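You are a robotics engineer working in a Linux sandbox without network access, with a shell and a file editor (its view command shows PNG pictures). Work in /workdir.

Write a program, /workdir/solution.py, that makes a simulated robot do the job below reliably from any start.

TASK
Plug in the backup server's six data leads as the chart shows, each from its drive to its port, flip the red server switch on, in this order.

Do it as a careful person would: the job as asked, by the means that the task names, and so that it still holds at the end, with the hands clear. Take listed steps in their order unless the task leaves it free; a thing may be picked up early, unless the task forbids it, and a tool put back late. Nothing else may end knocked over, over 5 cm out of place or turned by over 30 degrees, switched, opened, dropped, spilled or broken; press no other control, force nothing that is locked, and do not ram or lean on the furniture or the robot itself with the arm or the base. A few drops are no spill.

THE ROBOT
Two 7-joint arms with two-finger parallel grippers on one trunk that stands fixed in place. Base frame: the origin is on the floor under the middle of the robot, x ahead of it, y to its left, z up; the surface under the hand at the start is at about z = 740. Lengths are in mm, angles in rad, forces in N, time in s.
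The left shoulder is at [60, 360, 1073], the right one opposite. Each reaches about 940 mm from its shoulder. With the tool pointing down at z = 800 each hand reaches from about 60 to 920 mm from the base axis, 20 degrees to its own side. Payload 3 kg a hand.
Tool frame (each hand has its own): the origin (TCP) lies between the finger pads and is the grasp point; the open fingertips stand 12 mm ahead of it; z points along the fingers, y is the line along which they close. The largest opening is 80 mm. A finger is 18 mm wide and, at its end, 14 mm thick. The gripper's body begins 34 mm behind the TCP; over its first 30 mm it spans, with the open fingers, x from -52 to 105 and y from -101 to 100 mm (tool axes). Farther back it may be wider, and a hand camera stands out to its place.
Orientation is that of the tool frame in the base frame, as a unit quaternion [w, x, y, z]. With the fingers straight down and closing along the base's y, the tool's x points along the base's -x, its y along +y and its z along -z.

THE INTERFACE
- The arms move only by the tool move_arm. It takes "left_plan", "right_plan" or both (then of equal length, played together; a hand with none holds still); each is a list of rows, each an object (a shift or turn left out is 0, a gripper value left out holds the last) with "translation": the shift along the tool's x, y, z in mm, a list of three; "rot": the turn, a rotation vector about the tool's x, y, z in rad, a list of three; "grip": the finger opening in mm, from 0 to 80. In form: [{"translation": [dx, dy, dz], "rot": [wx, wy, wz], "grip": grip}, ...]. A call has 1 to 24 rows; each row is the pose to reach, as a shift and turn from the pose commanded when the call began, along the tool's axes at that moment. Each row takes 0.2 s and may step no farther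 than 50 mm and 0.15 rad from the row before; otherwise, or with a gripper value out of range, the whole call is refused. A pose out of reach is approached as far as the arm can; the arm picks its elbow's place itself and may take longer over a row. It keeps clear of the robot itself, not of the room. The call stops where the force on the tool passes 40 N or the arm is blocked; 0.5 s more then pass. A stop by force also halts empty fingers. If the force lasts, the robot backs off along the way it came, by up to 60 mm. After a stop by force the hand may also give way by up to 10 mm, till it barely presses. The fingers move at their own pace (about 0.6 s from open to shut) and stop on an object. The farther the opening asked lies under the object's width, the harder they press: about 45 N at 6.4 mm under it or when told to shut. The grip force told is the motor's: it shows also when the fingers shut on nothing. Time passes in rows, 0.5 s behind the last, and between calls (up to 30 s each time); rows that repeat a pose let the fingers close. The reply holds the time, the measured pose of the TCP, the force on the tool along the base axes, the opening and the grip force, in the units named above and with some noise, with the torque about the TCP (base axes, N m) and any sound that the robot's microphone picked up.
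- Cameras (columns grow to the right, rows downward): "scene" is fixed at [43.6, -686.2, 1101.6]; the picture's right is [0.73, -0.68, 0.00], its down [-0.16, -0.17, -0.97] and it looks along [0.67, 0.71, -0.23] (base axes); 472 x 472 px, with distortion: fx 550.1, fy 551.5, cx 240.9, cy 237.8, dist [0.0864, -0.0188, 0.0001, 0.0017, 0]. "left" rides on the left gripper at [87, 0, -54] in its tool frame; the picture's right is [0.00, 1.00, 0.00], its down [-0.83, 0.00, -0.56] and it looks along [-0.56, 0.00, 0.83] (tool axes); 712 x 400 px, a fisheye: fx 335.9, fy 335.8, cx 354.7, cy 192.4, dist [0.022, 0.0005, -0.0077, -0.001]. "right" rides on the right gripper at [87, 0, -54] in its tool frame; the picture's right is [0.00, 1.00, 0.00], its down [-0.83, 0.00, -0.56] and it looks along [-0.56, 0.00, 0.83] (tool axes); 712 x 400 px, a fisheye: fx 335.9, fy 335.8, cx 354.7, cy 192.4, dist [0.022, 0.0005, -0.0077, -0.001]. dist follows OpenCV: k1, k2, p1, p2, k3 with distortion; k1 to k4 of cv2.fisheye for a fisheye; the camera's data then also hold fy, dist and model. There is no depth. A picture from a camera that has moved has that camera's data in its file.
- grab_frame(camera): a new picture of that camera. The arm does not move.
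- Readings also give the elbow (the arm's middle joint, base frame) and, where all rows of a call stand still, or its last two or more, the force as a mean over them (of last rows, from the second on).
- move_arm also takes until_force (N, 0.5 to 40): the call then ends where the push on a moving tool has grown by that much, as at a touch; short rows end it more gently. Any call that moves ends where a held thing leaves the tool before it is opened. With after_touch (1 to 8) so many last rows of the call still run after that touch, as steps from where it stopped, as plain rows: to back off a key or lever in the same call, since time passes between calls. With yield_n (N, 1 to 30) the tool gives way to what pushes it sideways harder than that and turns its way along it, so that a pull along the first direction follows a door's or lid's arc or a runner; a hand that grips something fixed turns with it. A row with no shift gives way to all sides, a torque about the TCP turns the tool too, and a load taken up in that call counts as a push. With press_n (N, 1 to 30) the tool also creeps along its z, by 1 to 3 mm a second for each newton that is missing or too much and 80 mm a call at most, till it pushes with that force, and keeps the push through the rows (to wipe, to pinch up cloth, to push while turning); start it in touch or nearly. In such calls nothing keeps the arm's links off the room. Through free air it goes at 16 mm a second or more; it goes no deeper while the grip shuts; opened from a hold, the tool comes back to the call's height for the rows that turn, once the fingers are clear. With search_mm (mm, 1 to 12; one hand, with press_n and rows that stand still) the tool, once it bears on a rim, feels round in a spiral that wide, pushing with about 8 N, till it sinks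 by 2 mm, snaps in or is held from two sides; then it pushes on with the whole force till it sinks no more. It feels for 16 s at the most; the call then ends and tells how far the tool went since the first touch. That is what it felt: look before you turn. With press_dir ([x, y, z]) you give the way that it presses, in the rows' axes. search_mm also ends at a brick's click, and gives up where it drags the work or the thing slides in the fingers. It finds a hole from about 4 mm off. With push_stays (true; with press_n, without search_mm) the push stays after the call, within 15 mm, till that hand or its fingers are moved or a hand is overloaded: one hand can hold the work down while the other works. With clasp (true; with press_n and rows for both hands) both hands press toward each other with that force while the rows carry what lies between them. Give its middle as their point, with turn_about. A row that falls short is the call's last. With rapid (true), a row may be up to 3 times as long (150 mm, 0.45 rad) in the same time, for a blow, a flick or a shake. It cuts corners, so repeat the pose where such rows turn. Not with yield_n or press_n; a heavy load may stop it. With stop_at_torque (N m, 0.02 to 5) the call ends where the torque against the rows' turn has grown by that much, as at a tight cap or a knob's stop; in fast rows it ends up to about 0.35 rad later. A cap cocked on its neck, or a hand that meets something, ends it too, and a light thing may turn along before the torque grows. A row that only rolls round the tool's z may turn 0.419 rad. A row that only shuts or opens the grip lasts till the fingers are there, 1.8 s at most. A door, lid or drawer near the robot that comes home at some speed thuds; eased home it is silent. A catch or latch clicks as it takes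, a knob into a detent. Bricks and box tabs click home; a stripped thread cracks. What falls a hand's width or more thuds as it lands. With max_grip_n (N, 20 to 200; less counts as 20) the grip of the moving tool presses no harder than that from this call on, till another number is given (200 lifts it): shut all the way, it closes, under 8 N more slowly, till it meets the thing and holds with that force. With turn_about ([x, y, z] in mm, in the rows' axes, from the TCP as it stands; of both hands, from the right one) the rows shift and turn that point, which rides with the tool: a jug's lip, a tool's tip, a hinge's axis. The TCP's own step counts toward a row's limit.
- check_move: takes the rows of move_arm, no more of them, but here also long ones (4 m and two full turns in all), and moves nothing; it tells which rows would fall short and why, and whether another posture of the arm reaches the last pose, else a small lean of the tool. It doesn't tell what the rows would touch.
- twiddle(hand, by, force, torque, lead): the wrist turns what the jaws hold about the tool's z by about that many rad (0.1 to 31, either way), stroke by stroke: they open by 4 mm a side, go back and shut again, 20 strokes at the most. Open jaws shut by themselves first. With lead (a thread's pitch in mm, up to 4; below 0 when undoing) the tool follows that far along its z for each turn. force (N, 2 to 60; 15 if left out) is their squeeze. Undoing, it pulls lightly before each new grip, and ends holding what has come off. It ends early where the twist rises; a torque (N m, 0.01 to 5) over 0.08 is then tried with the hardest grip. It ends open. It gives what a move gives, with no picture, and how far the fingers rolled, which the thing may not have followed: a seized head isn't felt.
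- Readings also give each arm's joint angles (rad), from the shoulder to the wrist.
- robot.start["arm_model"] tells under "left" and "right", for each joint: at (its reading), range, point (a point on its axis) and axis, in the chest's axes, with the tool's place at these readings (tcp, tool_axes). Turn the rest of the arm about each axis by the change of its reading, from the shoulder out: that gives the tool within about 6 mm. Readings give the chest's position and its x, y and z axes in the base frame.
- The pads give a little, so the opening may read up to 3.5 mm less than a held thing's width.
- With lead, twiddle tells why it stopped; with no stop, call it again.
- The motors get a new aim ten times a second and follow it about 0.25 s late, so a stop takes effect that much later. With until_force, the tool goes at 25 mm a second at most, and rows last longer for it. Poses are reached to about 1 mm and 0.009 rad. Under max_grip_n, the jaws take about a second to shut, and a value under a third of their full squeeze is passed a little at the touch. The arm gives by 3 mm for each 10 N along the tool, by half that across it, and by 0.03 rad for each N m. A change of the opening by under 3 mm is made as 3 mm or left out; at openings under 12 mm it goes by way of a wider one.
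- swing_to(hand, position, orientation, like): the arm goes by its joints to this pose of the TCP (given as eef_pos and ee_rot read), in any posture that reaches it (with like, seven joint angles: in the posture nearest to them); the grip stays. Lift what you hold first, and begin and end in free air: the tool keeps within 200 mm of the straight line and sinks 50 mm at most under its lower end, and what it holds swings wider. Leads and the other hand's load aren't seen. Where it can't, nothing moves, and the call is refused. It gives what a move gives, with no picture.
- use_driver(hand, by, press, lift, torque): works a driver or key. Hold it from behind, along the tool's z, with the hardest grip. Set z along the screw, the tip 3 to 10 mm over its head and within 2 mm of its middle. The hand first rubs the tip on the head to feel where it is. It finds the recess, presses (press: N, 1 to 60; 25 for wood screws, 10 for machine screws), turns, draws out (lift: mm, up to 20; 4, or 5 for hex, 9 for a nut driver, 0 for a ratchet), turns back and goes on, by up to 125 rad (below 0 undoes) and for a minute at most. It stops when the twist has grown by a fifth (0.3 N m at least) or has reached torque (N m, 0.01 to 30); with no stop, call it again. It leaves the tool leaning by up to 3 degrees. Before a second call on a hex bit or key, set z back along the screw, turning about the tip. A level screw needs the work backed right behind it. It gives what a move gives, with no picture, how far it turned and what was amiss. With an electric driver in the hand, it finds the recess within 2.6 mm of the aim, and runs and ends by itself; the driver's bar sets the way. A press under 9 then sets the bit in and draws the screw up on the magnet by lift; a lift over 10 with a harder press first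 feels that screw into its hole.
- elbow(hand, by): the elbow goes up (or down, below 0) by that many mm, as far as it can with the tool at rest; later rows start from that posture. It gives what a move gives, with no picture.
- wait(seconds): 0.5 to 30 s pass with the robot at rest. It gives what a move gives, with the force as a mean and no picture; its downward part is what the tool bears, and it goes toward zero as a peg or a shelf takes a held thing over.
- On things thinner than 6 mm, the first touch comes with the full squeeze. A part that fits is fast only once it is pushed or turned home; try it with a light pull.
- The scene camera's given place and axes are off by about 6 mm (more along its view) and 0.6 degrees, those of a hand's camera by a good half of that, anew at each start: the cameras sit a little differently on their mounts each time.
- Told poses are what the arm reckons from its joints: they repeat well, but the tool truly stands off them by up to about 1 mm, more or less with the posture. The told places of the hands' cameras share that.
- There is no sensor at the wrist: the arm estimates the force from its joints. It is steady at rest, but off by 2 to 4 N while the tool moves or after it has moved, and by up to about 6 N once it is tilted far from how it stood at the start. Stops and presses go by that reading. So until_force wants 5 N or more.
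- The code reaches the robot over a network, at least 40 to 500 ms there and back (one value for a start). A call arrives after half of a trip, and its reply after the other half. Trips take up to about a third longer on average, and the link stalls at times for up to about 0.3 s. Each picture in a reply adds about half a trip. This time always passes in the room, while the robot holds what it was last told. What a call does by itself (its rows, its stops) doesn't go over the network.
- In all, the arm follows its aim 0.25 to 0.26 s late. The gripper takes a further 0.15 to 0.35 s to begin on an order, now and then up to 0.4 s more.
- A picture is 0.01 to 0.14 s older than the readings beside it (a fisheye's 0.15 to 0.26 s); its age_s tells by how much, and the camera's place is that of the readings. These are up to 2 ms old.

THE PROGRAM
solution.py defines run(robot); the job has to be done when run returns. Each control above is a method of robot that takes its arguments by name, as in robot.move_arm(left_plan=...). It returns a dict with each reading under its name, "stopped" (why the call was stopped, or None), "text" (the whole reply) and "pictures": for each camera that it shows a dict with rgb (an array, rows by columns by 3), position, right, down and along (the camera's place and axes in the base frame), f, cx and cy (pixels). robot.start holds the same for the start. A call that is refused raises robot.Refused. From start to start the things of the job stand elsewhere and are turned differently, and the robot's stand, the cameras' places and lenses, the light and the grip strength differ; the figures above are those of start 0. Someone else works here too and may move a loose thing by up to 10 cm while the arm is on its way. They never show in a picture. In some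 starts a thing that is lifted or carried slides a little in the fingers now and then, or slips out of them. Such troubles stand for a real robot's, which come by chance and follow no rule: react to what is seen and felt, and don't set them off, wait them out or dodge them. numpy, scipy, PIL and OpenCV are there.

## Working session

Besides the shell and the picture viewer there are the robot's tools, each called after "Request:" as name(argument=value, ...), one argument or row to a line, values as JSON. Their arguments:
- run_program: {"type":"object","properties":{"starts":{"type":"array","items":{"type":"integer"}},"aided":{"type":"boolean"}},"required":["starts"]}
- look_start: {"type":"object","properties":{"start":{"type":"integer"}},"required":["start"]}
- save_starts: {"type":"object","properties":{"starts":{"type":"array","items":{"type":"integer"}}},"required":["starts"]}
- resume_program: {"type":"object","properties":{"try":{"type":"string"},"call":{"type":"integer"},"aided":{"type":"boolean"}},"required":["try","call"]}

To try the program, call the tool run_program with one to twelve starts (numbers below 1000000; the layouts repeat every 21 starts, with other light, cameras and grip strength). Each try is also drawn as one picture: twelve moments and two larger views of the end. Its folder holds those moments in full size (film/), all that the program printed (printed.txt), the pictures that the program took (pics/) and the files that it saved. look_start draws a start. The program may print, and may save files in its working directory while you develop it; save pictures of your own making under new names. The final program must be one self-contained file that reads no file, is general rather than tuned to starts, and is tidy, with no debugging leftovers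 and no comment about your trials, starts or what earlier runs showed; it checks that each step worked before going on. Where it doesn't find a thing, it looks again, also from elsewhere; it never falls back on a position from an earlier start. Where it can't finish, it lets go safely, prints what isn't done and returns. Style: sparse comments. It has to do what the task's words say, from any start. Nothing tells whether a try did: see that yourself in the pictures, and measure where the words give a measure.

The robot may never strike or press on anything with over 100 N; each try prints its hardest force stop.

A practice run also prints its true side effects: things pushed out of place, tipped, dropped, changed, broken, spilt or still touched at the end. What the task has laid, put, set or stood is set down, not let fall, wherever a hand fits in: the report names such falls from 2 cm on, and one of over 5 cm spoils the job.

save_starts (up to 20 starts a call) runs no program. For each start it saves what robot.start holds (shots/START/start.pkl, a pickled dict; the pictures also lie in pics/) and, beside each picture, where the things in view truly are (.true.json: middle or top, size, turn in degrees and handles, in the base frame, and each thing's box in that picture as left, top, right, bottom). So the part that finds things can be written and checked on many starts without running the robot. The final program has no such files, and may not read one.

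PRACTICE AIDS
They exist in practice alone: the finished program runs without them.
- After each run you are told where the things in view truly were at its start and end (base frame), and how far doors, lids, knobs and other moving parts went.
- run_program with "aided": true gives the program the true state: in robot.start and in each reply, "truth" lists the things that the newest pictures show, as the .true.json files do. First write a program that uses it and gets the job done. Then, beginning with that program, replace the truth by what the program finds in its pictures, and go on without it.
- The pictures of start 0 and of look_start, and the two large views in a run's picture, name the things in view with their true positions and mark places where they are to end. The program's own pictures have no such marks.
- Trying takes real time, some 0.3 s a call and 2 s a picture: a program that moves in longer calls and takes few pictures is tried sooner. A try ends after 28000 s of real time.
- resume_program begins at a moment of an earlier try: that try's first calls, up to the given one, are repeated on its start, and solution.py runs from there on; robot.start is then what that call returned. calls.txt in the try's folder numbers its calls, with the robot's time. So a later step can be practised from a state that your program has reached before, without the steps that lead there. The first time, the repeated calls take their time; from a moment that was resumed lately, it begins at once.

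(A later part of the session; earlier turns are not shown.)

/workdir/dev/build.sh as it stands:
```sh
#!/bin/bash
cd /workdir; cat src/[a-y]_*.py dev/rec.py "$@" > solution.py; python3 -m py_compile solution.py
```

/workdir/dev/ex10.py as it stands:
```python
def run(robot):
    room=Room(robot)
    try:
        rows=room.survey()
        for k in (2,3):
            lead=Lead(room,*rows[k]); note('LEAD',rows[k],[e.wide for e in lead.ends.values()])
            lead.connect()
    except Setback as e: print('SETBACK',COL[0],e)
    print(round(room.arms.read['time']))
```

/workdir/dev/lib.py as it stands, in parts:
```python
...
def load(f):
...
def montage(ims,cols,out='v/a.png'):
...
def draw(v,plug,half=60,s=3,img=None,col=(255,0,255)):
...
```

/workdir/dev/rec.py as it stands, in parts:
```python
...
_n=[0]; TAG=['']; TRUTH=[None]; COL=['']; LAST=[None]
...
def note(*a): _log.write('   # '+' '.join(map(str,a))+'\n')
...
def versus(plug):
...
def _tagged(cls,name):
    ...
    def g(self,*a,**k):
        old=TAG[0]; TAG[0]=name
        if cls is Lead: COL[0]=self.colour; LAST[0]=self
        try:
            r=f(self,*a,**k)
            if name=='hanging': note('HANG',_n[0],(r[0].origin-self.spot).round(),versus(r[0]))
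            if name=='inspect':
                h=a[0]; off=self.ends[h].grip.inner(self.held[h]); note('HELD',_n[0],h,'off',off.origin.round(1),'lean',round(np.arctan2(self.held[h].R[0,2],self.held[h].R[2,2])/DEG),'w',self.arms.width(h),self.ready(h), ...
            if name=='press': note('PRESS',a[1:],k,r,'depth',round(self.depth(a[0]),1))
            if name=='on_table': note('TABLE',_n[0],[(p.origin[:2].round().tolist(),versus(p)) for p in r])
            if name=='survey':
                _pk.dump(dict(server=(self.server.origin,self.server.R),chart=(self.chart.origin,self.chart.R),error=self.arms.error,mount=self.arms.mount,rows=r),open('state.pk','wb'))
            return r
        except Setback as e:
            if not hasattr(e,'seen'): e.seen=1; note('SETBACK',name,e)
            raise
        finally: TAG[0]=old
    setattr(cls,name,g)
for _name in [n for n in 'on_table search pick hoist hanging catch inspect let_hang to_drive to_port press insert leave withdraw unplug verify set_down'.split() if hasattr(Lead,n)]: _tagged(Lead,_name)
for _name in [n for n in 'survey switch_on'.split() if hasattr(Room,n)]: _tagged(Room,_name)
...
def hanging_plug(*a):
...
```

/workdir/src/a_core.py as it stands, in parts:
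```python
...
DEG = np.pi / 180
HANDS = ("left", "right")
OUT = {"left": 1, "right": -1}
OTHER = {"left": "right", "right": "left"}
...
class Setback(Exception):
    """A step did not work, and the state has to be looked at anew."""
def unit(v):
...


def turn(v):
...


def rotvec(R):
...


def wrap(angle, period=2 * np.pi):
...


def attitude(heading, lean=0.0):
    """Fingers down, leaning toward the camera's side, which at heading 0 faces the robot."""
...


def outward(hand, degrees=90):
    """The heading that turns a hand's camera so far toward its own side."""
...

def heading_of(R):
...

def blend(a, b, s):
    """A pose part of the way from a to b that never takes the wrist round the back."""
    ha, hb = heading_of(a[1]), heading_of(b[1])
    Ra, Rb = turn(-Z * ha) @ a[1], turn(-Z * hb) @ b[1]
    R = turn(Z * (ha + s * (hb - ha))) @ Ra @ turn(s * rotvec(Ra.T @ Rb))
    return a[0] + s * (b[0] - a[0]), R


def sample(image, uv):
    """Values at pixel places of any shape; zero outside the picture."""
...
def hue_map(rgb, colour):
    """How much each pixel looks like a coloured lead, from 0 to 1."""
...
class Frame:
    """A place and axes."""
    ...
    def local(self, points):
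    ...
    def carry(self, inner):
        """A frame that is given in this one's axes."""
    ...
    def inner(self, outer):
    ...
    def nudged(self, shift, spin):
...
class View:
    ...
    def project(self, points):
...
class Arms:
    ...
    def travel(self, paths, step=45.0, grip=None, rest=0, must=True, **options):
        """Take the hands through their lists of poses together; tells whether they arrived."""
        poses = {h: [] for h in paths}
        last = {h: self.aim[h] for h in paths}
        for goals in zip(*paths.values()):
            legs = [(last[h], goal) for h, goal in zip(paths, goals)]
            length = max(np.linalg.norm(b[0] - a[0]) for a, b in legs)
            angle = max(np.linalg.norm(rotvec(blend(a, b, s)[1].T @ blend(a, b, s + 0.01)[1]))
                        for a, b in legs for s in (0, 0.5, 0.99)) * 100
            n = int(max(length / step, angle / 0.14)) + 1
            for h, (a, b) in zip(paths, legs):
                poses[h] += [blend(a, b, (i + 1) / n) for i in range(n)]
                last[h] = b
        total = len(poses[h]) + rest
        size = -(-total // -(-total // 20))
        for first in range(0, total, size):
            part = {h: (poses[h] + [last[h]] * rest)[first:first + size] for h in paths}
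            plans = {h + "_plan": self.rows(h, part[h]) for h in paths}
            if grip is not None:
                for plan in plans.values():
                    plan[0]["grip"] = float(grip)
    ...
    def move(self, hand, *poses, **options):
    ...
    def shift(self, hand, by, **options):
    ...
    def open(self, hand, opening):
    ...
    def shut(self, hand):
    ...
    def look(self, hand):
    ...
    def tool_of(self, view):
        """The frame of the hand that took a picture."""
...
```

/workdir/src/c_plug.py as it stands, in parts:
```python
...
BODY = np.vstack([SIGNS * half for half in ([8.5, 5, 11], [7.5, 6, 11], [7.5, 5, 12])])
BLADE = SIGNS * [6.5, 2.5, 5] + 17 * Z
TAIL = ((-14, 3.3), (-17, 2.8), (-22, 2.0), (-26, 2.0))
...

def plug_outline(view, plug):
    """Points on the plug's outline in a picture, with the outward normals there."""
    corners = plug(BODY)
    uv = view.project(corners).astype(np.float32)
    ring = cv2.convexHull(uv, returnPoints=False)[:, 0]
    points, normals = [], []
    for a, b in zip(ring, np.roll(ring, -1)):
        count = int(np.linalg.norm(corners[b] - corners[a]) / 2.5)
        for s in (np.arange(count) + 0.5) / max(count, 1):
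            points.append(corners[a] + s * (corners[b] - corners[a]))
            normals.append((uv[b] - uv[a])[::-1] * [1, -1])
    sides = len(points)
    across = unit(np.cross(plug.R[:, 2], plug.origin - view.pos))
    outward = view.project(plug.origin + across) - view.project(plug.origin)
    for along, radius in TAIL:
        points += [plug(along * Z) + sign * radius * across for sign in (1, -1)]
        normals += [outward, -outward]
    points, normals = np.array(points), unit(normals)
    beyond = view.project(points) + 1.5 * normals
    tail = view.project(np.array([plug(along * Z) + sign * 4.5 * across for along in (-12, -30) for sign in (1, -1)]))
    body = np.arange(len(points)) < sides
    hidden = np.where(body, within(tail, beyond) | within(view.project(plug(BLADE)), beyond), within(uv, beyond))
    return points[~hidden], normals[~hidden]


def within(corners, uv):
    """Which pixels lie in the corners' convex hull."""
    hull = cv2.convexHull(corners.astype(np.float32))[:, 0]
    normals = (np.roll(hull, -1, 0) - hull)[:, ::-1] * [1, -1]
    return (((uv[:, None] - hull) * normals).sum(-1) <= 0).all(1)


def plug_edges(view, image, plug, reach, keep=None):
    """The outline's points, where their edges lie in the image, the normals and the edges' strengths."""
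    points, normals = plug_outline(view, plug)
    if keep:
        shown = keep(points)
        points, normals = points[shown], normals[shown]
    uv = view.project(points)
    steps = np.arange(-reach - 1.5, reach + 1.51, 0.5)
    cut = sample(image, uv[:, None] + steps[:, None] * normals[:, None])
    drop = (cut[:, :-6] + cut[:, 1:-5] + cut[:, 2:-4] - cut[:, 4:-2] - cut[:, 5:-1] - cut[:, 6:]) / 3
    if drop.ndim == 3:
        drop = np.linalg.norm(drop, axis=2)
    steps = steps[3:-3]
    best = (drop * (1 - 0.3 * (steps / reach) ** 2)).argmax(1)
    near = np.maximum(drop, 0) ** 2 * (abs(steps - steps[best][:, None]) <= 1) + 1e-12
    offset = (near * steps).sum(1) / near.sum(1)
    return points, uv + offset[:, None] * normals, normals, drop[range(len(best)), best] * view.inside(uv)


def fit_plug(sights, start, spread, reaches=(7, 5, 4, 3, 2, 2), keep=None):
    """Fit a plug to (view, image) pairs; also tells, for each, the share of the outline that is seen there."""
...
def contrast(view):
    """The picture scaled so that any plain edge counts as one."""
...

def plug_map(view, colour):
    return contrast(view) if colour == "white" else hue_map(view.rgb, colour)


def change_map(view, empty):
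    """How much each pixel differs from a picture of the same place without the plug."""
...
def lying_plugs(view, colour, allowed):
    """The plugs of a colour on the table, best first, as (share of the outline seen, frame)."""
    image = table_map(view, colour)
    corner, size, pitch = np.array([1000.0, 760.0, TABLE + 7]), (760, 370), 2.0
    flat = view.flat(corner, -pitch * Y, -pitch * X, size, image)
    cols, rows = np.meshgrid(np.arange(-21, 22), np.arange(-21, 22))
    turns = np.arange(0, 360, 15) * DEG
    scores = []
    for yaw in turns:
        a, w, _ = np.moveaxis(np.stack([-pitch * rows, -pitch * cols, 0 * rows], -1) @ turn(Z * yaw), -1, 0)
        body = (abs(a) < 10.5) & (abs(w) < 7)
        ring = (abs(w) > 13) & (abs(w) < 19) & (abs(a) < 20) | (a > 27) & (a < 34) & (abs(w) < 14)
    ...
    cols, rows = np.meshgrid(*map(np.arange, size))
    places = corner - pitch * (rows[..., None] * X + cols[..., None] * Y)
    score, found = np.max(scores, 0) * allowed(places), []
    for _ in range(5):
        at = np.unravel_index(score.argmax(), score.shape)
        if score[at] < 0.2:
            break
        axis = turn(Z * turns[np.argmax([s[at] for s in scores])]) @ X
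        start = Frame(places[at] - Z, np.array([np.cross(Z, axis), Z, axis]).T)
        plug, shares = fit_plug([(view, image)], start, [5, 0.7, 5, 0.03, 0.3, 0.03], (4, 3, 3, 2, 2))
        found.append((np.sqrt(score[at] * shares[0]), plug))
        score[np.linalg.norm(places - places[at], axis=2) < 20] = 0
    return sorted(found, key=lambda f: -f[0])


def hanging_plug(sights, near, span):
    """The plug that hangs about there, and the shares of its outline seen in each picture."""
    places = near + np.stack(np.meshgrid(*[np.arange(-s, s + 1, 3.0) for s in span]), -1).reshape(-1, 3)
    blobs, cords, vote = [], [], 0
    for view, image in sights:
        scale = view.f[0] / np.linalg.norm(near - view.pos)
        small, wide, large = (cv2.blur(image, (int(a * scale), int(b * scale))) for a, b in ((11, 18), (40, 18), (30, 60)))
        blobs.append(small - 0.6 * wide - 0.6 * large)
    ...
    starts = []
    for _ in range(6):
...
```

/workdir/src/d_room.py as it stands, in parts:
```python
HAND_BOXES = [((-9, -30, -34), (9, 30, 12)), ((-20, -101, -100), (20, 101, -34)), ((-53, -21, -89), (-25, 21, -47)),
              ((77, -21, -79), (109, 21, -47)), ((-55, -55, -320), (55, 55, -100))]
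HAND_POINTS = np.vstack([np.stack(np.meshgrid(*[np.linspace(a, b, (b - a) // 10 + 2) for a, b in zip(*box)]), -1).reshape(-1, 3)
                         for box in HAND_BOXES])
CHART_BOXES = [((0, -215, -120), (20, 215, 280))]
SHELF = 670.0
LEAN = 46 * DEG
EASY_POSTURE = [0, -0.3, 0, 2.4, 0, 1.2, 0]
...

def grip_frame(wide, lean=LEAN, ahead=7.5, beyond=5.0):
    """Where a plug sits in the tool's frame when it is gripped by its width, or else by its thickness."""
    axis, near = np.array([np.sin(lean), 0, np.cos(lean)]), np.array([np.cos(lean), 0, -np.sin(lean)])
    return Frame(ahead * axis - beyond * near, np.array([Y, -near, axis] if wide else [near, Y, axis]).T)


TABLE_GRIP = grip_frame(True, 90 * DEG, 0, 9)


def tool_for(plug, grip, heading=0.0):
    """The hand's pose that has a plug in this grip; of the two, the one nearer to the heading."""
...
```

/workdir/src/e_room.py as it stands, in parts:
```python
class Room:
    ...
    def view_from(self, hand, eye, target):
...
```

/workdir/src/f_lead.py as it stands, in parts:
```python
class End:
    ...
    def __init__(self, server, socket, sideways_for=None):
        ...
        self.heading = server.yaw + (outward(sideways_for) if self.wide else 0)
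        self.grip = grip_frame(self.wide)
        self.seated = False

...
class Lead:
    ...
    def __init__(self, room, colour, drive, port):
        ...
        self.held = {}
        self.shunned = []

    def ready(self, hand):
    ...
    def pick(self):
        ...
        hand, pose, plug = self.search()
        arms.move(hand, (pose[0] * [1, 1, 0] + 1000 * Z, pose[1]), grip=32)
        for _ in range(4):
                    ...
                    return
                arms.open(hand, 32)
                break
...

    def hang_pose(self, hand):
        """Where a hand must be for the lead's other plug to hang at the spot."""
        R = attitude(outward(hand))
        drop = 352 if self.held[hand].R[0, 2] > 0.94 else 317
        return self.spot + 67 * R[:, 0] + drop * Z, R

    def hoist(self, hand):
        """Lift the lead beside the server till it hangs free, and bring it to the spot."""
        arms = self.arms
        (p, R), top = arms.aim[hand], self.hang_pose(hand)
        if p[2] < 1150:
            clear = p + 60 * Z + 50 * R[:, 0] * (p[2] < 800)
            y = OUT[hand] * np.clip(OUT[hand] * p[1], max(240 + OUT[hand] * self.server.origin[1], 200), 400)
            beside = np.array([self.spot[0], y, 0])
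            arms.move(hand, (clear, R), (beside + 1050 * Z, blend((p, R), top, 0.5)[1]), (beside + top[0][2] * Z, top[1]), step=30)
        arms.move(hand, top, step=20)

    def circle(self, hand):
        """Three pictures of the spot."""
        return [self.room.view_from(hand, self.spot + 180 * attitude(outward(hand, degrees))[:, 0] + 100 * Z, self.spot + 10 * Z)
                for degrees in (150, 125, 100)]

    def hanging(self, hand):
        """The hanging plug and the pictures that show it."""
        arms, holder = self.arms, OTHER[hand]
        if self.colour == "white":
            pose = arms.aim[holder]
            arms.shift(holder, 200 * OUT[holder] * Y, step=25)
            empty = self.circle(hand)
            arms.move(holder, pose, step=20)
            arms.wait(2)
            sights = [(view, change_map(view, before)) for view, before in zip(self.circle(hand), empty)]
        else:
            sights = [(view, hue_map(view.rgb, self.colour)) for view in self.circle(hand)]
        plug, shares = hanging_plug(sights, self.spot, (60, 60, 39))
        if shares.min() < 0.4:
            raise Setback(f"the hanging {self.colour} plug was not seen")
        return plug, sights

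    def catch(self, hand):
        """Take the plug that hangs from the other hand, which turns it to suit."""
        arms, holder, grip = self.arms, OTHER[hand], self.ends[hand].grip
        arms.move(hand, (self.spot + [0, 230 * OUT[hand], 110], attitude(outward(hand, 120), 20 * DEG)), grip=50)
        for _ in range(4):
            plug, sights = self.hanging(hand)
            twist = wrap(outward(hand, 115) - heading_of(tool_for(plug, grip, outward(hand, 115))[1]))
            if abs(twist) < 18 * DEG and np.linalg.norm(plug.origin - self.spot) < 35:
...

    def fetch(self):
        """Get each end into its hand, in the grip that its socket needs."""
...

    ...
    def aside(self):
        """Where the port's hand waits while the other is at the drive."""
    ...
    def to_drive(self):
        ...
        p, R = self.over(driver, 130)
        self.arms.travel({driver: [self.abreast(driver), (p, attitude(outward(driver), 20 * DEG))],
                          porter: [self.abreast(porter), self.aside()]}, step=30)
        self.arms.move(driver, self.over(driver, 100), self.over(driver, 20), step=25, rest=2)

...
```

View /workdir/v/a.png

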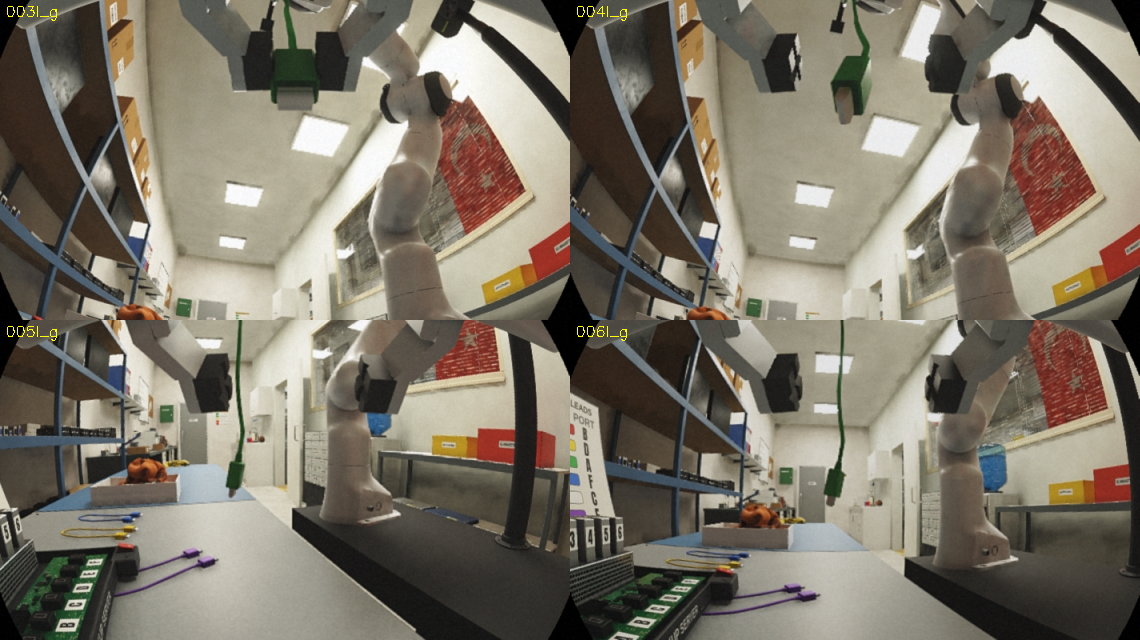

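View /workdir/runs/022_start17/film.png

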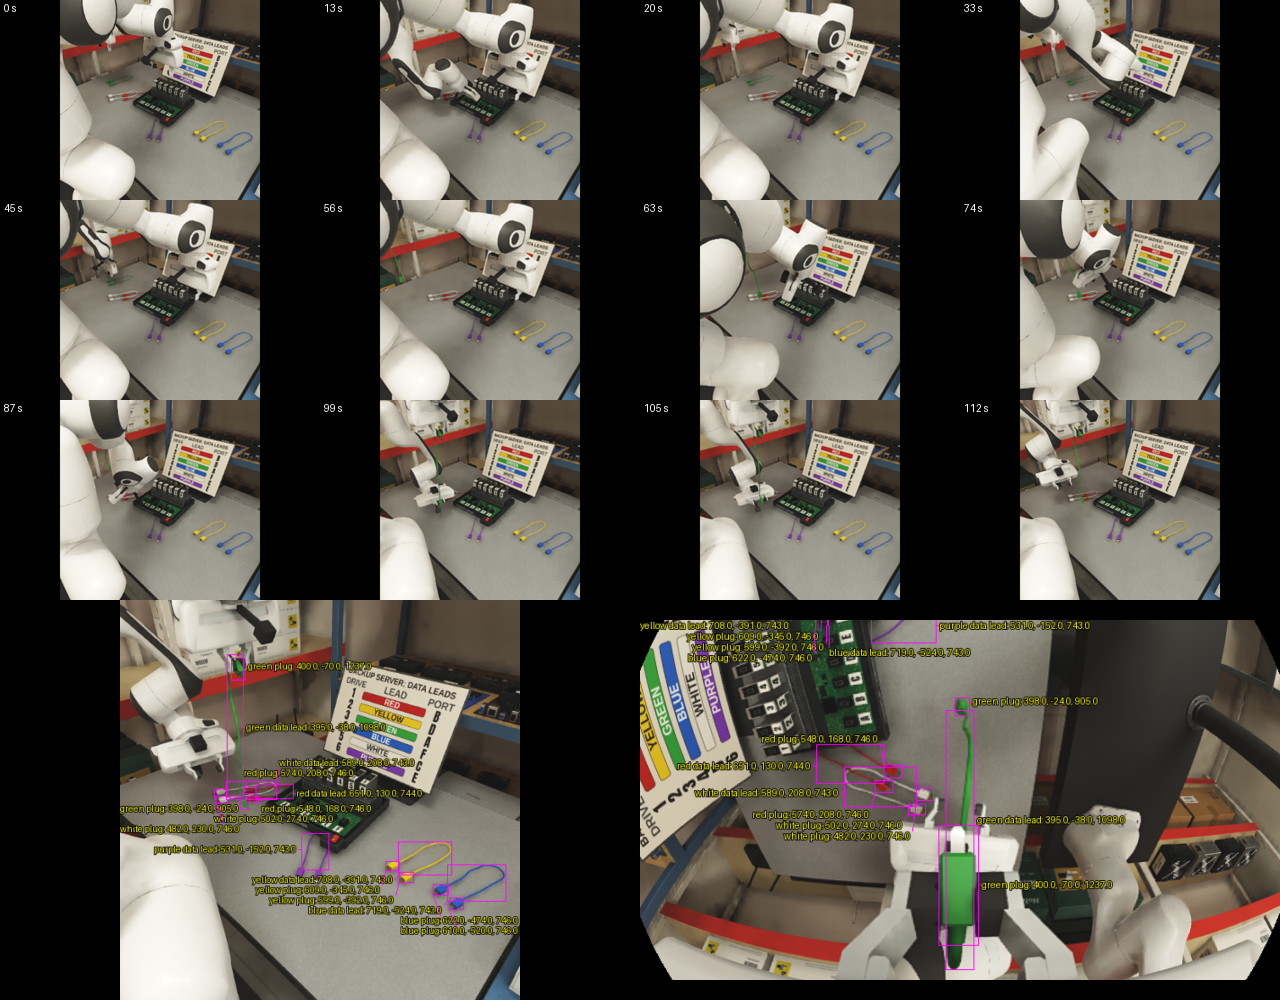

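```bash
cd /workdir; python3 - <<'EOF'
def sub(f,*pairs):
    s=open(f).read()
    for a,b in pairs:
        assert a in s,(f,a); s=s.replace(a,b)
    open(f,'w').write(s)
sub('src/a_core.py',
('''def blend(a, b, s):
    """A pose part of the way from a to b that never takes the wrist round the back."""
    ha, hb = heading_of(a[1]), heading_of(b[1])
''','''def spread_of(hand, R):
    """How far a hand's camera is turned toward its own side, in degrees, along the wrist's range."""
    return wrap(-OUT[hand] * heading_of(R) / DEG - 80, 360) + 80


def blend(hand, a, b, s):
    """A pose part of the way from a to b that keeps within the wrist's range."""
    ha, hb = (outward(hand, spread_of(hand, R)) for R in (a[1], b[1]))
'''),
('''            legs = [(last[h], goal) for h, goal in zip(paths, goals)]
            length = max(np.linalg.norm(b[0] - a[0]) for a, b in legs)
            angle = max(np.linalg.norm(rotvec(blend(a, b, s)[1].T @ blend(a, b, s + 0.01)[1]))
                        for a, b in legs for s in (0, 0.5, 0.99)) * 100
''','''            legs = [(h, last[h], goal) for h, goal in zip(paths, goals)]
            length = max(np.linalg.norm(b[0] - a[0]) for _, a, b in legs)
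            angle = max(np.linalg.norm(rotvec(blend(*leg, s)[1].T @ blend(*leg, s + 0.01)[1]))
                        for leg in legs for s in (0, 0.5, 0.99)) * 100
'''),
('''            for h, (a, b) in zip(paths, legs):
                poses[h] += [blend(a, b, (i + 1) / n) for i in range(n)]
''','''            for h, a, b in legs:
                poses[h] += [blend(h, a, b, (i + 1) / n) for i in range(n)]
'''))
s=open('src/c_plug.py').read()
a=s.index('def plug_outline'); b=s.index('def within')
s=s[:a]+'''def silhouette(view, corners):
    """Points along a convex part's outline in a picture, with the outward normals there."""
    uv = view.project(corners).astype(np.float32)
    ring = cv2.convexHull(uv, returnPoints=False)[:, 0]
    points, normals = [], []
    for a, b in zip(ring, np.roll(ring, -1)):
        count = int(np.linalg.norm(corners[b] - corners[a]) / 2)
        points += [corners[a] + (k + 0.5) / count * (corners[b] - corners[a]) for k in range(count)]
        normals += [(uv[b] - uv[a])[::-1] * [1, -1]] * count
    return np.array(points), unit(normals)


def plug_outline(view, plug, blade=False):
    """The outline of a plug's body and tail, and of its blade if asked."""
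    across = unit(np.cross(plug.R[:, 2], plug.origin - view.pos))
    sideways = unit(view.project(plug.origin + across) - view.project(plug.origin))
    tail = np.array([plug(along * Z) + sign * radius * across for along, radius in TAIL for sign in (1, -1)])
    root = np.array([plug(along * Z) + sign * 4.5 * across for along in (-12, -30) for sign in (1, -1)])
    parts = [(*silhouette(view, plug(BODY)), (root, plug(BLADE))), (tail, np.array([sideways, -sideways] * len(TAIL)), (plug(BODY),))]
    if blade:
        parts.append((*silhouette(view, plug(BLADE)), (plug(BODY),)))
    shown = [~np.any([within(view.project(other), view.project(points) + 1.5 * normals) for other in others], 0)
             for points, normals, others in parts]
    return [np.vstack([part[k][keep] for part, keep in zip(parts, shown)]) for k in (0, 1)]


'''+s[b:]
open('src/c_plug.py','w').write(s)
sub('src/c_plug.py',
("SIGNS * [6.5, 2.5, 5]","SIGNS * [6.1, 2.3, 5]"),
("points, normals = plug_outline(view, plug)\n    if keep","points, normals = plug_outline(view, plug, image.ndim == 3)\n    if keep"),
('''def plug_map(view, colour):
    return contrast(view) if colour == "white" else hue_map(view.rgb, colour)
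''','''def edge_map(view, colour):
    """Planes in which a plug's outline shows against any background."""
    return contrast(view) if colour == "white" else np.dstack([contrast(view), 0.7 * hue_map(view.rgb, colour)])


def slide_plug(view, image, plug, shifts, keep=None):
    """The plug moved by that of the shifts which lays its outline best on the edges."""
    points, normals = plug_outline(view, plug, True)
    shown = keep(points) if keep else slice(None)
    uv, normals = view.project(points[shown] + shifts[:, None]), normals[shown]
    strength = np.linalg.norm(sample(image, uv - normals) - sample(image, uv + normals), axis=-1)
    return plug.nudged(shifts[np.sqrt(np.minimum(strength, 1.5)).mean(1).argmax()], 0 * Z)


def lattice(*axes):
    return np.stack(np.meshgrid(*axes), -1).reshape(-1, len(axes))
'''),
("near + np.stack(np.meshgrid(*[np.arange(-s, s + 1, 3.0) for s in span]), -1).reshape(-1, 3)","near + lattice(*[np.arange(-s, s + 1, 3.0) for s in span])"),
("TABLE + 7]","TABLE + 10]"),
("Frame(places[at] - Z,","Frame(places[at] - 4 * Z,"),
("        plug, shares = fit_plug([(view, image)], start, [5, 0.7, 5, 0.03, 0.3, 0.03], (4, 3, 3, 2, 2))",
 "        scale = view.f[0] / np.linalg.norm(start.origin - view.pos)\n        reaches = [max(2, round(mm * scale)) for mm in (5, 4, 3, 2, 1)]\n        plug, shares = fit_plug([(view, image)], start, [5, 0.7, 5, 0.03, 0.3, 0.03], reaches)"))
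sub('src/d_room.py',
('''np.vstack([np.stack(np.meshgrid(*[np.linspace(a, b, (b - a) // 10 + 2) for a, b in zip(*box)]), -1).reshape(-1, 3)
                         for box in HAND_BOXES])''','''np.vstack([lattice(*[np.linspace(a, b, (b - a) // 10 + 2) for a, b in zip(*box)]) for box in HAND_BOXES])'''),
("LEAN = 46 * DEG","LEAN = 48 * DEG"),
("def grip_frame(wide, lean=LEAN, ahead=7.5, beyond=5.0):","def grip_frame(wide, lean):"),
("Frame(ahead * axis - beyond * near,","Frame(7.5 * axis - 5 * near,"),
("TABLE_GRIP = grip_frame(True, 90 * DEG, 0, 9)\n\n\n",'''def lean_of(grip):
    return np.arctan2(grip.R[0, 2], grip.R[2, 2])


def grip_axes(R, grip):
    """For a tool with these axes: the ways from its plug toward the camera, across the fingers, and toward the tip."""
    return (R @ turn(Y * lean_of(grip))).T


'''))
s=open('src/f_lead.py').read()
a=s.index('    def hoist'); b=s.index('    def fetch')
s=s[:a]+'''    def hoist(self, hand):
        """Lift the lead beside the server till it hangs free, and bring it to the spot."""
        arms = self.arms
        (p, R), top = arms.aim[hand], self.hang_pose(hand)
        if p[2] < 1150:
            clear = p + 60 * Z + 50 * R[:, 0] * (p[2] < 800)
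            y = OUT[hand] * np.clip(OUT[hand] * p[1], max(240 + OUT[hand] * self.server.origin[1], 200), 400)
            beside = np.array([self.spot[0], y, 0])
            arms.move(hand, (clear, R), (beside + 1050 * Z, blend(hand, (p, R), top, 0.5)[1]), (beside + top[0][2] * Z, top[1]), step=30)
        if np.linalg.norm((arms.aim[hand][0] - self.spot)[:2]) > 120:
            arms.move(hand, top, step=20)

    def circle(self, hand):
        """Three pictures of the spot."""
        return [self.room.view_from(hand, self.spot + 180 * attitude(outward(hand, degrees))[:, 0] + 70 * Z, self.spot + 10 * Z)
                for degrees in (148, 124, 100)]

    def hanging(self, hand):
        """The hanging plug and the pictures that show it."""
        arms, holder = self.arms, OTHER[hand]
        if self.colour != "white":
            sights = [(view, hue_map(view.rgb, self.colour)) for view in self.circle(hand)]
        else:
            if hand not in self.empty:
                pose = arms.aim[holder]
                arms.shift(holder, 200 * OUT[holder] * Y, step=25)
                self.empty[hand] = self.circle(hand)
                arms.move(holder, pose, step=20)
            sights = [(view, change_map(view, before)) for view, before in zip(self.circle(hand), self.empty[hand])]
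        plug, shares = hanging_plug(sights, self.spot, (60, 60, 39))
        if shares.min() < 0.4:
            raise Setback(f"the hanging {self.colour} plug was not seen")
        return plug, sights

    def twist_for(self, hand, plug):
        """How the holder should turn the hanging plug: to face the other hand, with any kink leaning away from it."""
        grip, holder = self.ends[hand].grip, OTHER[hand]
        options = []
        for sign in (1, -1):
            R = plug.R @ np.diag([sign, sign, 1]) @ grip.R.T
            toward = max(grip_axes(R, grip)[0, 2] / DEG - 3, 0)
            for degrees in np.arange(-355, 360, 5):
                facing = spread_of(hand, turn(Z * degrees * DEG) @ R)
                holding = spread_of(holder, self.arms.aim[holder][1]) - OUT[holder] * degrees
                if 97 < facing < 143 and -68 < holding < 245:
                    options.append((toward + 2 * (degrees != 0) + abs(degrees) / 200 + abs(facing - 117) / 15, degrees * DEG))
        return min(options)[1]

    def present(self, hand):
        """Have the holder bring the hanging plug to the spot, turned to suit this hand."""
        arms, holder = self.arms, OTHER[hand]
        for _ in range(4):
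            plug, sights = self.hanging(hand)
            twist = self.twist_for(hand, plug)
            if twist == 0 and np.linalg.norm(plug.origin - self.spot) < 35:
                return plug, sights
            p, R = arms.aim[holder]
            count = int(abs(twist) / 0.13) + 4
            path = []
            for s in np.arange(1, count + 1) / count:
                spin = turn(Z * twist * s)
                place = plug.origin + s * (self.spot - plug.origin) + spin @ (p - plug.origin)
                path.append((np.minimum(place, [np.inf, np.inf, 1300]), spin @ R))
            arms.move(holder, *path)
        raise Setback(f"the {self.colour} plug would not hang to suit")

    def catch(self, hand):
        """Take the plug that hangs from the other hand."""
        arms, grip = self.arms, self.ends[hand].grip
        arms.move(hand, (self.spot + [30, 200 * OUT[hand], 80], attitude(outward(hand, 120), 35 * DEG)), grip=50)
        plug, sights = self.present(hand)
        p, R = tool_for(plug, grip, outward(hand, 120))
        arms.move(hand, (p + 45 * grip_axes(R, grip)[0], R), step=30, rest=2)
        view = arms.look(hand)
        plug, _ = fit_plug(sights + [(view, edge_map(view, self.colour))], plug, [3, 3, 3, 0.1, 0.1, 0.2], (4, 3, 2, 2))
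        for _ in range(3):
            p, R = tool_for(plug, grip, outward(hand, 120))
            arms.move(hand, (p, R), step=12, rest=3)
            plug = self.between_fingers(hand, plug)
            self.held[hand] = Frame(*arms.pose(hand)).inner(plug)
            off = grip_axes(np.eye(3), grip) @ (self.held[hand].origin - grip.origin)
            if off[0] > -3.5 and abs(off[2]) < 2:
                break
        if off[0] < -6 or arms.shut(hand) < 1:
            arms.open(hand, 50)
            arms.shift(hand, 60 * grip_axes(R, grip)[0], step=20)
            raise Setback(f"the hanging {self.colour} plug was missed")
        self.inspect(hand)

    def between_fingers(self, hand, plug):
        view = self.arms.look(hand)
        image = edge_map(view, self.colour)
        ray, axes = unit(plug.origin - view.pos), grip_axes(self.arms.aim[hand][1], self.ends[hand].grip)
        shifts = lattice(np.arange(-4, 19, 2), np.arange(-5, 5.1, 0.5), np.arange(-6, 4.1, 0.5)) @ [ray, axes[1], axes[2]]
        return fit_plug([(view, image)], slide_plug(view, image, plug, shifts), [2, 2, 2, 0.02, 0.02, 0.02], (3, 2, 2))[0]

    def inspect(self, hand):
        """See how the plug sits in the fingers."""
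        view = self.arms.look(hand)
        image, tool, wide = edge_map(view, self.colour), self.arms.tool_of(view), self.ends[hand].wide
        plug = tool.carry(Frame(self.held[hand].origin * [1, 0, 1], grip_frame(wide, lean_of(self.held[hand])).R))

        def clear_of_pads(points):
            x, y, z = tool.local(points).T
            return (abs(y) < 4) | ((z + 54) / (87 - x) > 66 / 78 + 0.02)

        ray, axes = unit(plug.origin - view.pos), grip_axes(tool.R, self.held[hand])
        shifts = lattice([0], np.arange(-1, 1.1, 0.5), np.arange(-8, 8.1, 0.5)) @ [ray, axes[1], axes[2]]
        spread = [0.6, 1.5, 2, 0.02, 0.01, 0.01] if wide else [1.5, 0.6, 2, 0.01, 0.02, 0.01]
        plug, _ = fit_plug([(view, image)], slide_plug(view, image, plug, shifts, clear_of_pads), spread, (4, 3, 2, 2), clear_of_pads)
        self.held[hand] = tool.inner(plug)
        return view

    def abreast(self, hand):
        return self.spot + [0, 110 * OUT[hand], 160], attitude(outward(hand), 25 * DEG)

    def come_abreast(self):
        """Bring the hands side by side, with the lead slack between them."""
        upper = max(HANDS, key=lambda h: self.arms.aim[h][0][2])
        p, R = self.hang_pose(upper)
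        if self.arms.aim[upper][0][2] > 1200:
            self.arms.move(upper, (p - 50 * Z, R))
        self.arms.travel({h: [self.abreast(h)] for h in HANDS}, step=25)

    def let_hang(self, hand):
        """With both ends held: bring one hand under the other and let its plug go."""
        arms, holder = self.arms, OTHER[hand]
        if arms.aim[hand][0][2] > arms.aim[holder][0][2] - 200:
            self.come_abreast()
            low = self.spot + 25 * Z, attitude(outward(hand, 105), np.clip(lean_of(self.held[hand]), LEAN, 70 * DEG))
            arms.travel({hand: [low], holder: [self.hang_pose(holder)]}, step=25)
        arms.open(hand, 50)
        arms.move(hand, (self.spot + [30, 130 * OUT[hand], 30], attitude(outward(hand, 110), LEAN)), step=30)

'''+s[b:]
open('src/f_lead.py','w').write(s)
sub('src/f_lead.py',
("self.grip = grip_frame(self.wide)","self.grip = grip_frame(self.wide, (50 if self.wide else 47) * DEG)"),
("        self.shunned = []\n","        self.empty = {}\n        self.shunned = []\n"),
("grip=32)","grip=25)"),("arms.open(hand, 32)","arms.open(hand, 25)"),
("drop = 352 if self.held[hand].R[0, 2] > 0.94 else 317","drop = 355 if lean_of(self.held[hand]) > 70 * DEG else 320"),
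('''        self.arms.travel({driver: [self.abreast(driver), (p, attitude(outward(driver), 20 * DEG))],
                          porter: [self.abreast(porter), self.aside()]}, step=30)
''','''        self.come_abreast()
        self.arms.travel({driver: [(p, attitude(outward(driver), 20 * DEG))], porter: [self.aside()]}, step=30)
'''))
sub('dev/rec.py',("on_table search pick hoist hanging catch","on_table search pick hoist hanging twist_for between_fingers catch"),
("            if name=='press'","            if name=='twist_for': note('TWIST',round(r/DEG))\n            if name=='between_fingers': note('AROUND',_n[0],'moved',(grip_axes(self.arms.aim[a[0]][1],self.ends[a[0]].grip)@(r.origin-a[1].origin)).round(1),versus(r))\n            if name=='press'"))
EOF
dev/build.sh dev/ex10.py; cat > dev/lg.sh <<'EOF'
#!/bin/bash
# notes and unusual lines of a run's log
grep -E "^   #|stopped|short|heard|leant|elbo|refus" "$@" | grep -v "REACH True" | cut -c1-${W:-200}
EOF
chmod +x dev/lg.sh
```

```text
(no output)
```

Request:
run_program(
  starts=[0,17],
  aided=true,
)

```text
start 0: the program ran to its end; ended at 15 s after 15 calls; force stops 0; side effects: none; picture: runs/023_start0/film.png
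truly, at the start (base frame, mm): red data lead middle [552.0, 209.0, 743.0]; red plug middle [449.0, 239.0, 746.0], turned -98.0 degrees; red plug middle [442.0, 192.0, 746.0], turned -98.0 degrees; yellow data lead middle [603.0, -272.0, 743.0]; yellow plug middle [510.0, -216.0, 746.0], turned -112.0 degrees; yellow plug middle [493.0, -261.0, 746.0], turned -112.0 degrees; green data lead middle [682.0, 455.0, 744.0]; green plug middle [603.0, 533.0, 746.0], turned -125.0 degrees; green plug middle [587.0, 499.0, 746.0], turned -128.0 degrees; blue data lead middle [778.0, -306.0, 743.0]; blue plug middle [669.0, -317.0, 746.0], turned -71.0 degrees; blue plug middle [684.0, -363.0, 746.0], turned -71.0 degrees; white data lead middle [703.0, 378.0, 744.0]; white plug middle [597.0, 381.0, 746.0], turned -78.0 degrees; white plug middle [597.0, 341.0, 746.0], turned -84.0 degrees; purple data lead middle [582.0, -53.0, 743.0]
truly, at the end (base frame, mm): red data lead middle [552.0, 209.0, 743.0]; red plug middle [449.0, 239.0, 746.0], turned -98.0 degrees; red plug middle [442.0, 192.0, 746.0], turned -98.0 degrees; yellow data lead middle [603.0, -272.0, 743.0]; yellow plug middle [510.0, -216.0, 746.0], turned -112.0 degrees; yellow plug middle [493.0, -261.0, 746.0], turned -112.0 degrees; green data lead middle [682.0, 455.0, 744.0]; green plug middle [603.0, 533.0, 746.0], turned -125.0 degrees; green plug middle [587.0, 499.0, 746.0], turned -128.0 degrees; blue data lead middle [778.0, -306.0, 743.0]; blue plug middle [669.0, -317.0, 746.0], turned -71.0 degrees; blue plug middle [684.0, -363.0, 746.0], turned -71.0 degrees; white data lead middle [703.0, 378.0, 744.0]; white plug middle [597.0, 381.0, 746.0], turned -78.0 degrees; white plug middle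 [597.0, 341.0, 746.0], turned -84.0 degrees; purple data lead middle [582.0, -53.0, 743.0]
SETBACK  swing_to was refused: it found no way there; nothing moved
15

start 17: the program ran to its end; ended at 119 s after 85 calls; force stops 0; side effects: nas green lead a is still touched; picture: runs/023_start17/film.png
truly, at the start (base frame, mm): red data lead middle [651.0, 130.0, 744.0]; red plug middle [574.0, 208.0, 746.0], turned -124.0 degrees; red plug middle [548.0, 168.0, 746.0], turned -123.0 degrees; yellow data lead middle [708.0, -391.0, 743.0]; yellow plug middle [609.0, -345.0, 746.0], turned -102.0 degrees; yellow plug middle [599.0, -392.0, 746.0], turned -102.0 degrees; green data lead middle [707.0, 401.0, 743.0]; green plug middle [606.0, 442.0, 746.0], turned -99.0 degrees; green plug middle [598.0, 395.0, 746.0], turned -99.0 degrees; blue data lead middle [719.0, -524.0, 743.0]; blue plug middle [622.0, -474.0, 746.0], turned -105.0 degrees; blue plug middle [610.0, -520.0, 746.0], turned -105.0 degrees; white data lead middle [589.0, 208.0, 743.0]; white plug middle [502.0, 274.0, 746.0], turned -115.0 degrees; white plug middle [482.0, 230.0, 746.0], turned -115.0 degrees; purple data lead middle [531.0, -152.0, 743.0]
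truly, at the end (base frame, mm): red data lead middle [651.0, 130.0, 744.0]; red plug middle [574.0, 208.0, 746.0], turned -124.0 degrees; red plug middle [548.0, 168.0, 746.0], turned -123.0 degrees; yellow data lead middle [708.0, -391.0, 743.0]; yellow plug middle [609.0, -345.0, 746.0], turned -102.0 degrees; yellow plug middle [599.0, -392.0, 746.0], turned -102.0 degrees; green data lead middle [376.0, 2.0, 1121.0]; green plug middle [331.0, 12.0, 1242.0], turned 161.0 degrees; green plug middle [394.0, 0.0, 931.0], turned 178.0 degrees; blue data lead middle [719.0, -524.0, 743.0]; blue plug middle [622.0, -474.0, 746.0], turned -105.0 degrees; blue plug middle [610.0, -520.0, 746.0], turned -105.0 degrees; white data lead middle [589.0, 208.0, 743.0]; white plug middle [502.0, 274.0, 746.0], turned -115.0 degrees; white plug middle [482.0, 230.0, 746.0], turned -115.0 degrees; purple data lead middle [531.0, -152.0, 743.0]
SETBACK green the hanging green plug was not seen
119
```

```bash
cd /workdir; cat runs/023_start0/log.txt | cut -c1-250; head -8 runs/021_start0/log.txt | cut -c1-200; echo; dev/lg.sh runs/023_start17/log.txt; tail -22 runs/023_start17/log.txt | grep -v '#' | cut -c1-170
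```

```text
   2.0 survey swin l p[ 470  350 1070] hd-0 ln8 w79.9 F[1 1 2] el[  34  362 1399] q[ 0.  -0.3 -0.   2.4 -0.   1.2  0. ] 
   3.5 survey swin r p[ 470 -350 1070] hd-0 ln8 w79.9 F[ 0 -1 -1] el[  35 -360 1399] q[ 0.  -0.3  0.   2.4  0.   1.2  0. ] 
   6.7 survey move l p[703 188 926] hd-81 ln24 w79.9 F[1 0 0] el[ 276  338 1317] q[ 0.   0.5  0.2  1.9  0.5  0.7 -1.6] 
   9.8 survey move l p[721  80 947] hd-12 ln1 w79.9 F[0 1 1] el[ 285  237 1276] q[ 0.6  0.6 -0.2  1.5  0.1  1.   0.1] 
  11.8 survey move l p[586  63 862] hd-9 ln33 w79.9 F[2 1 0] el[ 195  185 1313] q[ 1.1  0.5 -0.6  2.3 -0.1 -0.1  0.6] 
  13.2 survey move l p[563  48 936] hd-7 ln19 w79.9 F[0 1 0] el[ 163  245 1361] q[ 1.1  0.3 -0.6  2.3 -0.   0.4  0.5] 
  15.1 survey move l p[ 624  106 1051] hd-1 ln49 w79.9 F[2 1 0] el[ 117  229 1367] q[ 1.8  0.4 -1.5  2.3 -0.9 -0.   1.3] 
  15.1 survey swin l p[ 624  106 1051] hd-1 ln49 w79.9 F[2 1 0] el[ 117  229 1367] q[ 1.8  0.4 -1.5  2.3 -0.9 -0.   1.3] 
   # SETBACK survey swing_to was refused: it found no way there; nothing moved
   2.1 survey swin l p[ 470  350 1070] hd-0 ln8 w79.9 F[1 0 2] el[  35  362 1399] q[ 0.  -0.3 -0.   2.4 -0.   1.2  0. ] 
   4.3 survey swin r p[ 470 -350 1070] hd-0 ln8 w79.9 F[ 0  0 -1] el[  36 -360 1399] q[ 0.  -0.3  0.   2.4  0.   1.2  0. ] 
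   7.4 survey move l p[702 189 925] hd-81 ln24 w79.9 F[2 0 0] el[ 276  338 1317] q[ 0.   0.5  0.2  1.9  0.5  0.7 -1.6] 
  10.6 survey move l p[721  82 948] hd-12 ln1 w79.9 F[1 1 0] el[ 285  239 1276] q[ 0.6  0.6 -0.2  1.5  0.1  1.   0.1] 
  12.5 survey move l p[588  61 861] hd-9 ln33 w79.9 F[2 1 1] el[ 196  183 1311] q[ 1.1  0.5 -0.6  2.3 -0.  -0.1  0.6] 
  14.0 survey move l p[565  45 936] hd-7 ln19 w79.9 F[1 2 1] el[ 165  244 1359] q[ 1.1  0.3 -0.5  2.3 -0.   0.4  0.5] 
  15.9 survey move l p[ 625  103 1051] hd-2 ln50 w79.9 F[2 0 1] el[ 117  224 1364] q[ 1.8  0.4 -1.5  2.3 -0.8 -0.   1.3] 
  19.6 survey swin l p[ 470  350 1070] hd0 ln8 w79.9 F[1 0 0] el[  34  359 1399] q[ 0.  -0.3  0.   2.4  0.   1.2  0. ] 

   # LEAD ('green', 2, 0) [True, False]
   # TABLE 13 [([607.0, 441.0], 'd[-0.8 -1.  -0.1] yaw0 tilt90/90'), ([598.0, 394.0], 'd[-1.5 -1.1 -0. ] yaw0 tilt90/90')]
   # TABLE 14 []
   # TABLE 15 [([606.0, 442.0], 'd[-1.4 -0.  -0.5] yaw-1 tilt91/90'), ([598.0, 394.0], 'd[-1.2 -0.3 -0.1] yaw-0 tilt90/90')]
   # shares [0.83, 0.79, 0.79] d[ 0.1  0.4 -3. ] yaw1 tilt2/2
   # HANG 18 [ 7. -3.  0.] d[ 0.1  0.4 -3. ] yaw1 tilt2/2
   # TWIST -70
   # shares [0.7, 0.88, 0.66] d[-0.5  1.3 -3. ] yaw2 tilt2/3
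   # HANG 21 [ 3. -1. -1.] d[-0.5  1.3 -3. ] yaw2 tilt2/3
   # TWIST 0
   # AROUND 23 moved [-3.6 -0.3 -0. ] d[-1.4  4.3 -2.3] yaw1 tilt2/3
   # AROUND 24 moved [1.8 0.  0.2] d[-0.6  2.7 -2.5] yaw1 tilt2/3
   # HELD 25 right off [ 0.9 -0.3  0.2] lean 48 w 12.1 True d[-0.8  2.8 -2.5] yaw-0 tilt3/3
   # shares [0.55, 0.85, 0.55] d[-0.8 -1.2 -3. ] yaw-23 tilt13/14
   # HANG 28 [-11.  -2.   1.] d[-0.8 -1.2 -3. ] yaw-23 tilt13/14
   # TWIST -110
   # shares [0.68, 0.28, 0.63] d[ 0.   1.7 -1.4] yaw59 tilt3/14
   # SETBACK hanging the hanging green plug was not seen
  88.1 gcatch move r p[405  -3 938] hd119 ln46 w12.1 F[ 0  1 -4] el[ 143 -286 1380] q[ 1.1  0.1 -0.5  2.4  1.2  0.9 -2.3] 
  90.7 glet_hang move l p[ 400   67 1235] hd-90 ln0 w16.0 F[0 0 0] el[  12  348 1396] q[ 0.3 -0.4  0.3  2.   0.1  1.5 -1. ] 
  93.7 glet_hang move l p[ 400  111 1090] hd-90 ln25 w16.0 F[ 0 -1  0] el[ -18  386 1389] q[ 0.4 -0.5  0.1  2.6  0.6  0.9 -1.4] 
  93.7 glet_hang move r p[ 400 -109 1091] hd90 ln25 w12.1 F[ 0  2 -4] el[   9 -436 1387] q[ 0.8 -0.5 -0.2  2.6  0.3  0.8 -1.2] 
  96.0 glet_hang move l p[400   1 955] hd-105 ln70 w16.0 F[-3  2  0] el[ 157  302 1379] q[ 0.7  0.1 -0.2  2.5  1.6  1.2 -2.6] 
  96.0 glet_hang move r p[ 400  -66 1250] hd90 ln0 w12.1 F[-1  1 -1] el[  40 -377 1399] q[ 0.7 -0.3  0.   2.   0.   1.5 -0.9] 
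  97.6 glet_hang move l p[400   1 955] hd-105 ln70 w50.0 F[-3  2  0] el[ 157  302 1379] q[ 0.7  0.1 -0.2  2.5  1.6  1.2 -2.6] 
  99.2 glet_hang move l p[430 131 960] hd-110 ln48 w50.0 F[-2  0 -2] el[ 120  348 1394] q[ 0.5 -0.1 -0.3  2.5  1.   1.  -2.3] 
 100.4 gcatch move l p[ 430  201 1010] hd-120 ln35 w50.0 F[-2 -1 -1] el[  71  379 1399] q[ 0.5 -0.2 -0.3  2.5  0.6  1.1 -2.2] 
 102.2 ghanging move l p[ 467   42 1009] hd-148 ln37 w50.0 F[-2  0  1] el[ 176  294 1371] q[ 0.6  0.2 -0.1  2.   0.6  1.4 -2.4] 
 104.7 ghanging move l p[ 444   65 1010] hd-124 ln38 w50.0 F[ 0  0 -2] el[ 123  331 1392] q[ 0.6 -0.  -0.1  2.3  0.7  1.1 -2.1] 
 106.5 ghanging move l p[ 414   78 1009] hd-100 ln37 w50.0 F[-2  1  1] el[  64  365 1400] q[ 0.6 -0.3 -0.1  2.6  0.9  0.8 -1.9] 
 111.2 gcatch move r p[ 335   11 1248] hd-19 ln0 w12.1 F[-1  0  1] el[  18 -344 1396] q[ 0.4 -0.3  0.4  1.9  0.1  1.5  1.1] 
 115.0 ghanging move l p[ 467   42 1010] hd-148 ln37 w50.0 F[-2 -1  0] el[ 264  450 1312] q[ 2.4 -0.7 -1.7  2.1 -0.1  1.2 -1.9] 
 116.8 ghanging move l p[ 445   65 1010] hd-124 ln37 w50.0 F[-3  0  0] el[ 202  482 1341] q[ 2.  -0.6 -1.5  2.4  0.1  0.9 -1.7] 
 118.7 ghanging move l p[ 414   78 1009] hd-100 ln37 w50.0 F[-2 -2  0] el[ 144  502 1355] q[ 1.6 -0.6 -1.1  2.7  0.2  0.5 -1.4] 
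```

```bash
cd /workdir; cat > dev/t5.py <<'EOF'
exec(open('/workdir/dev/lib.py').read())
ims=[]
for run,first in (('023_start17',26),('023_start17',29),('021_start17',24)):
    V=[load(glob.glob(f'runs/{run}/{n:03d}*')[0]) for n in range(first,first+3)]; col=V[0].d['colour']
    S=[(v,hue_map(v.rgb,col)) for v in V]; t=time.time()
    p,sh=hanging_plug(S,V[0].d['spot'],(60,60,39)); print(versus(p,V[0].truth,col),sh,round(time.time()-t,1))
    ims+=[draw(v,p,38) for v,m in S]+[draw(v,p,38,img=m) for v,m in S]
montage(ims,6)
EOF
python3 dev/t5.py
```

```text
d[-0.8 -1.2 -3. ] yaw-23 tilt13/14 [0.55 0.85 0.55] 0.3
d[ 4.   2.7 -3.4] yaw-50 tilt3/14 [0.68 0.28 0.63] 0.3
d[ 0.7  0.  -3.1] yaw-14 tilt11/13 [0.76 0.85 0.59] 0.3
```

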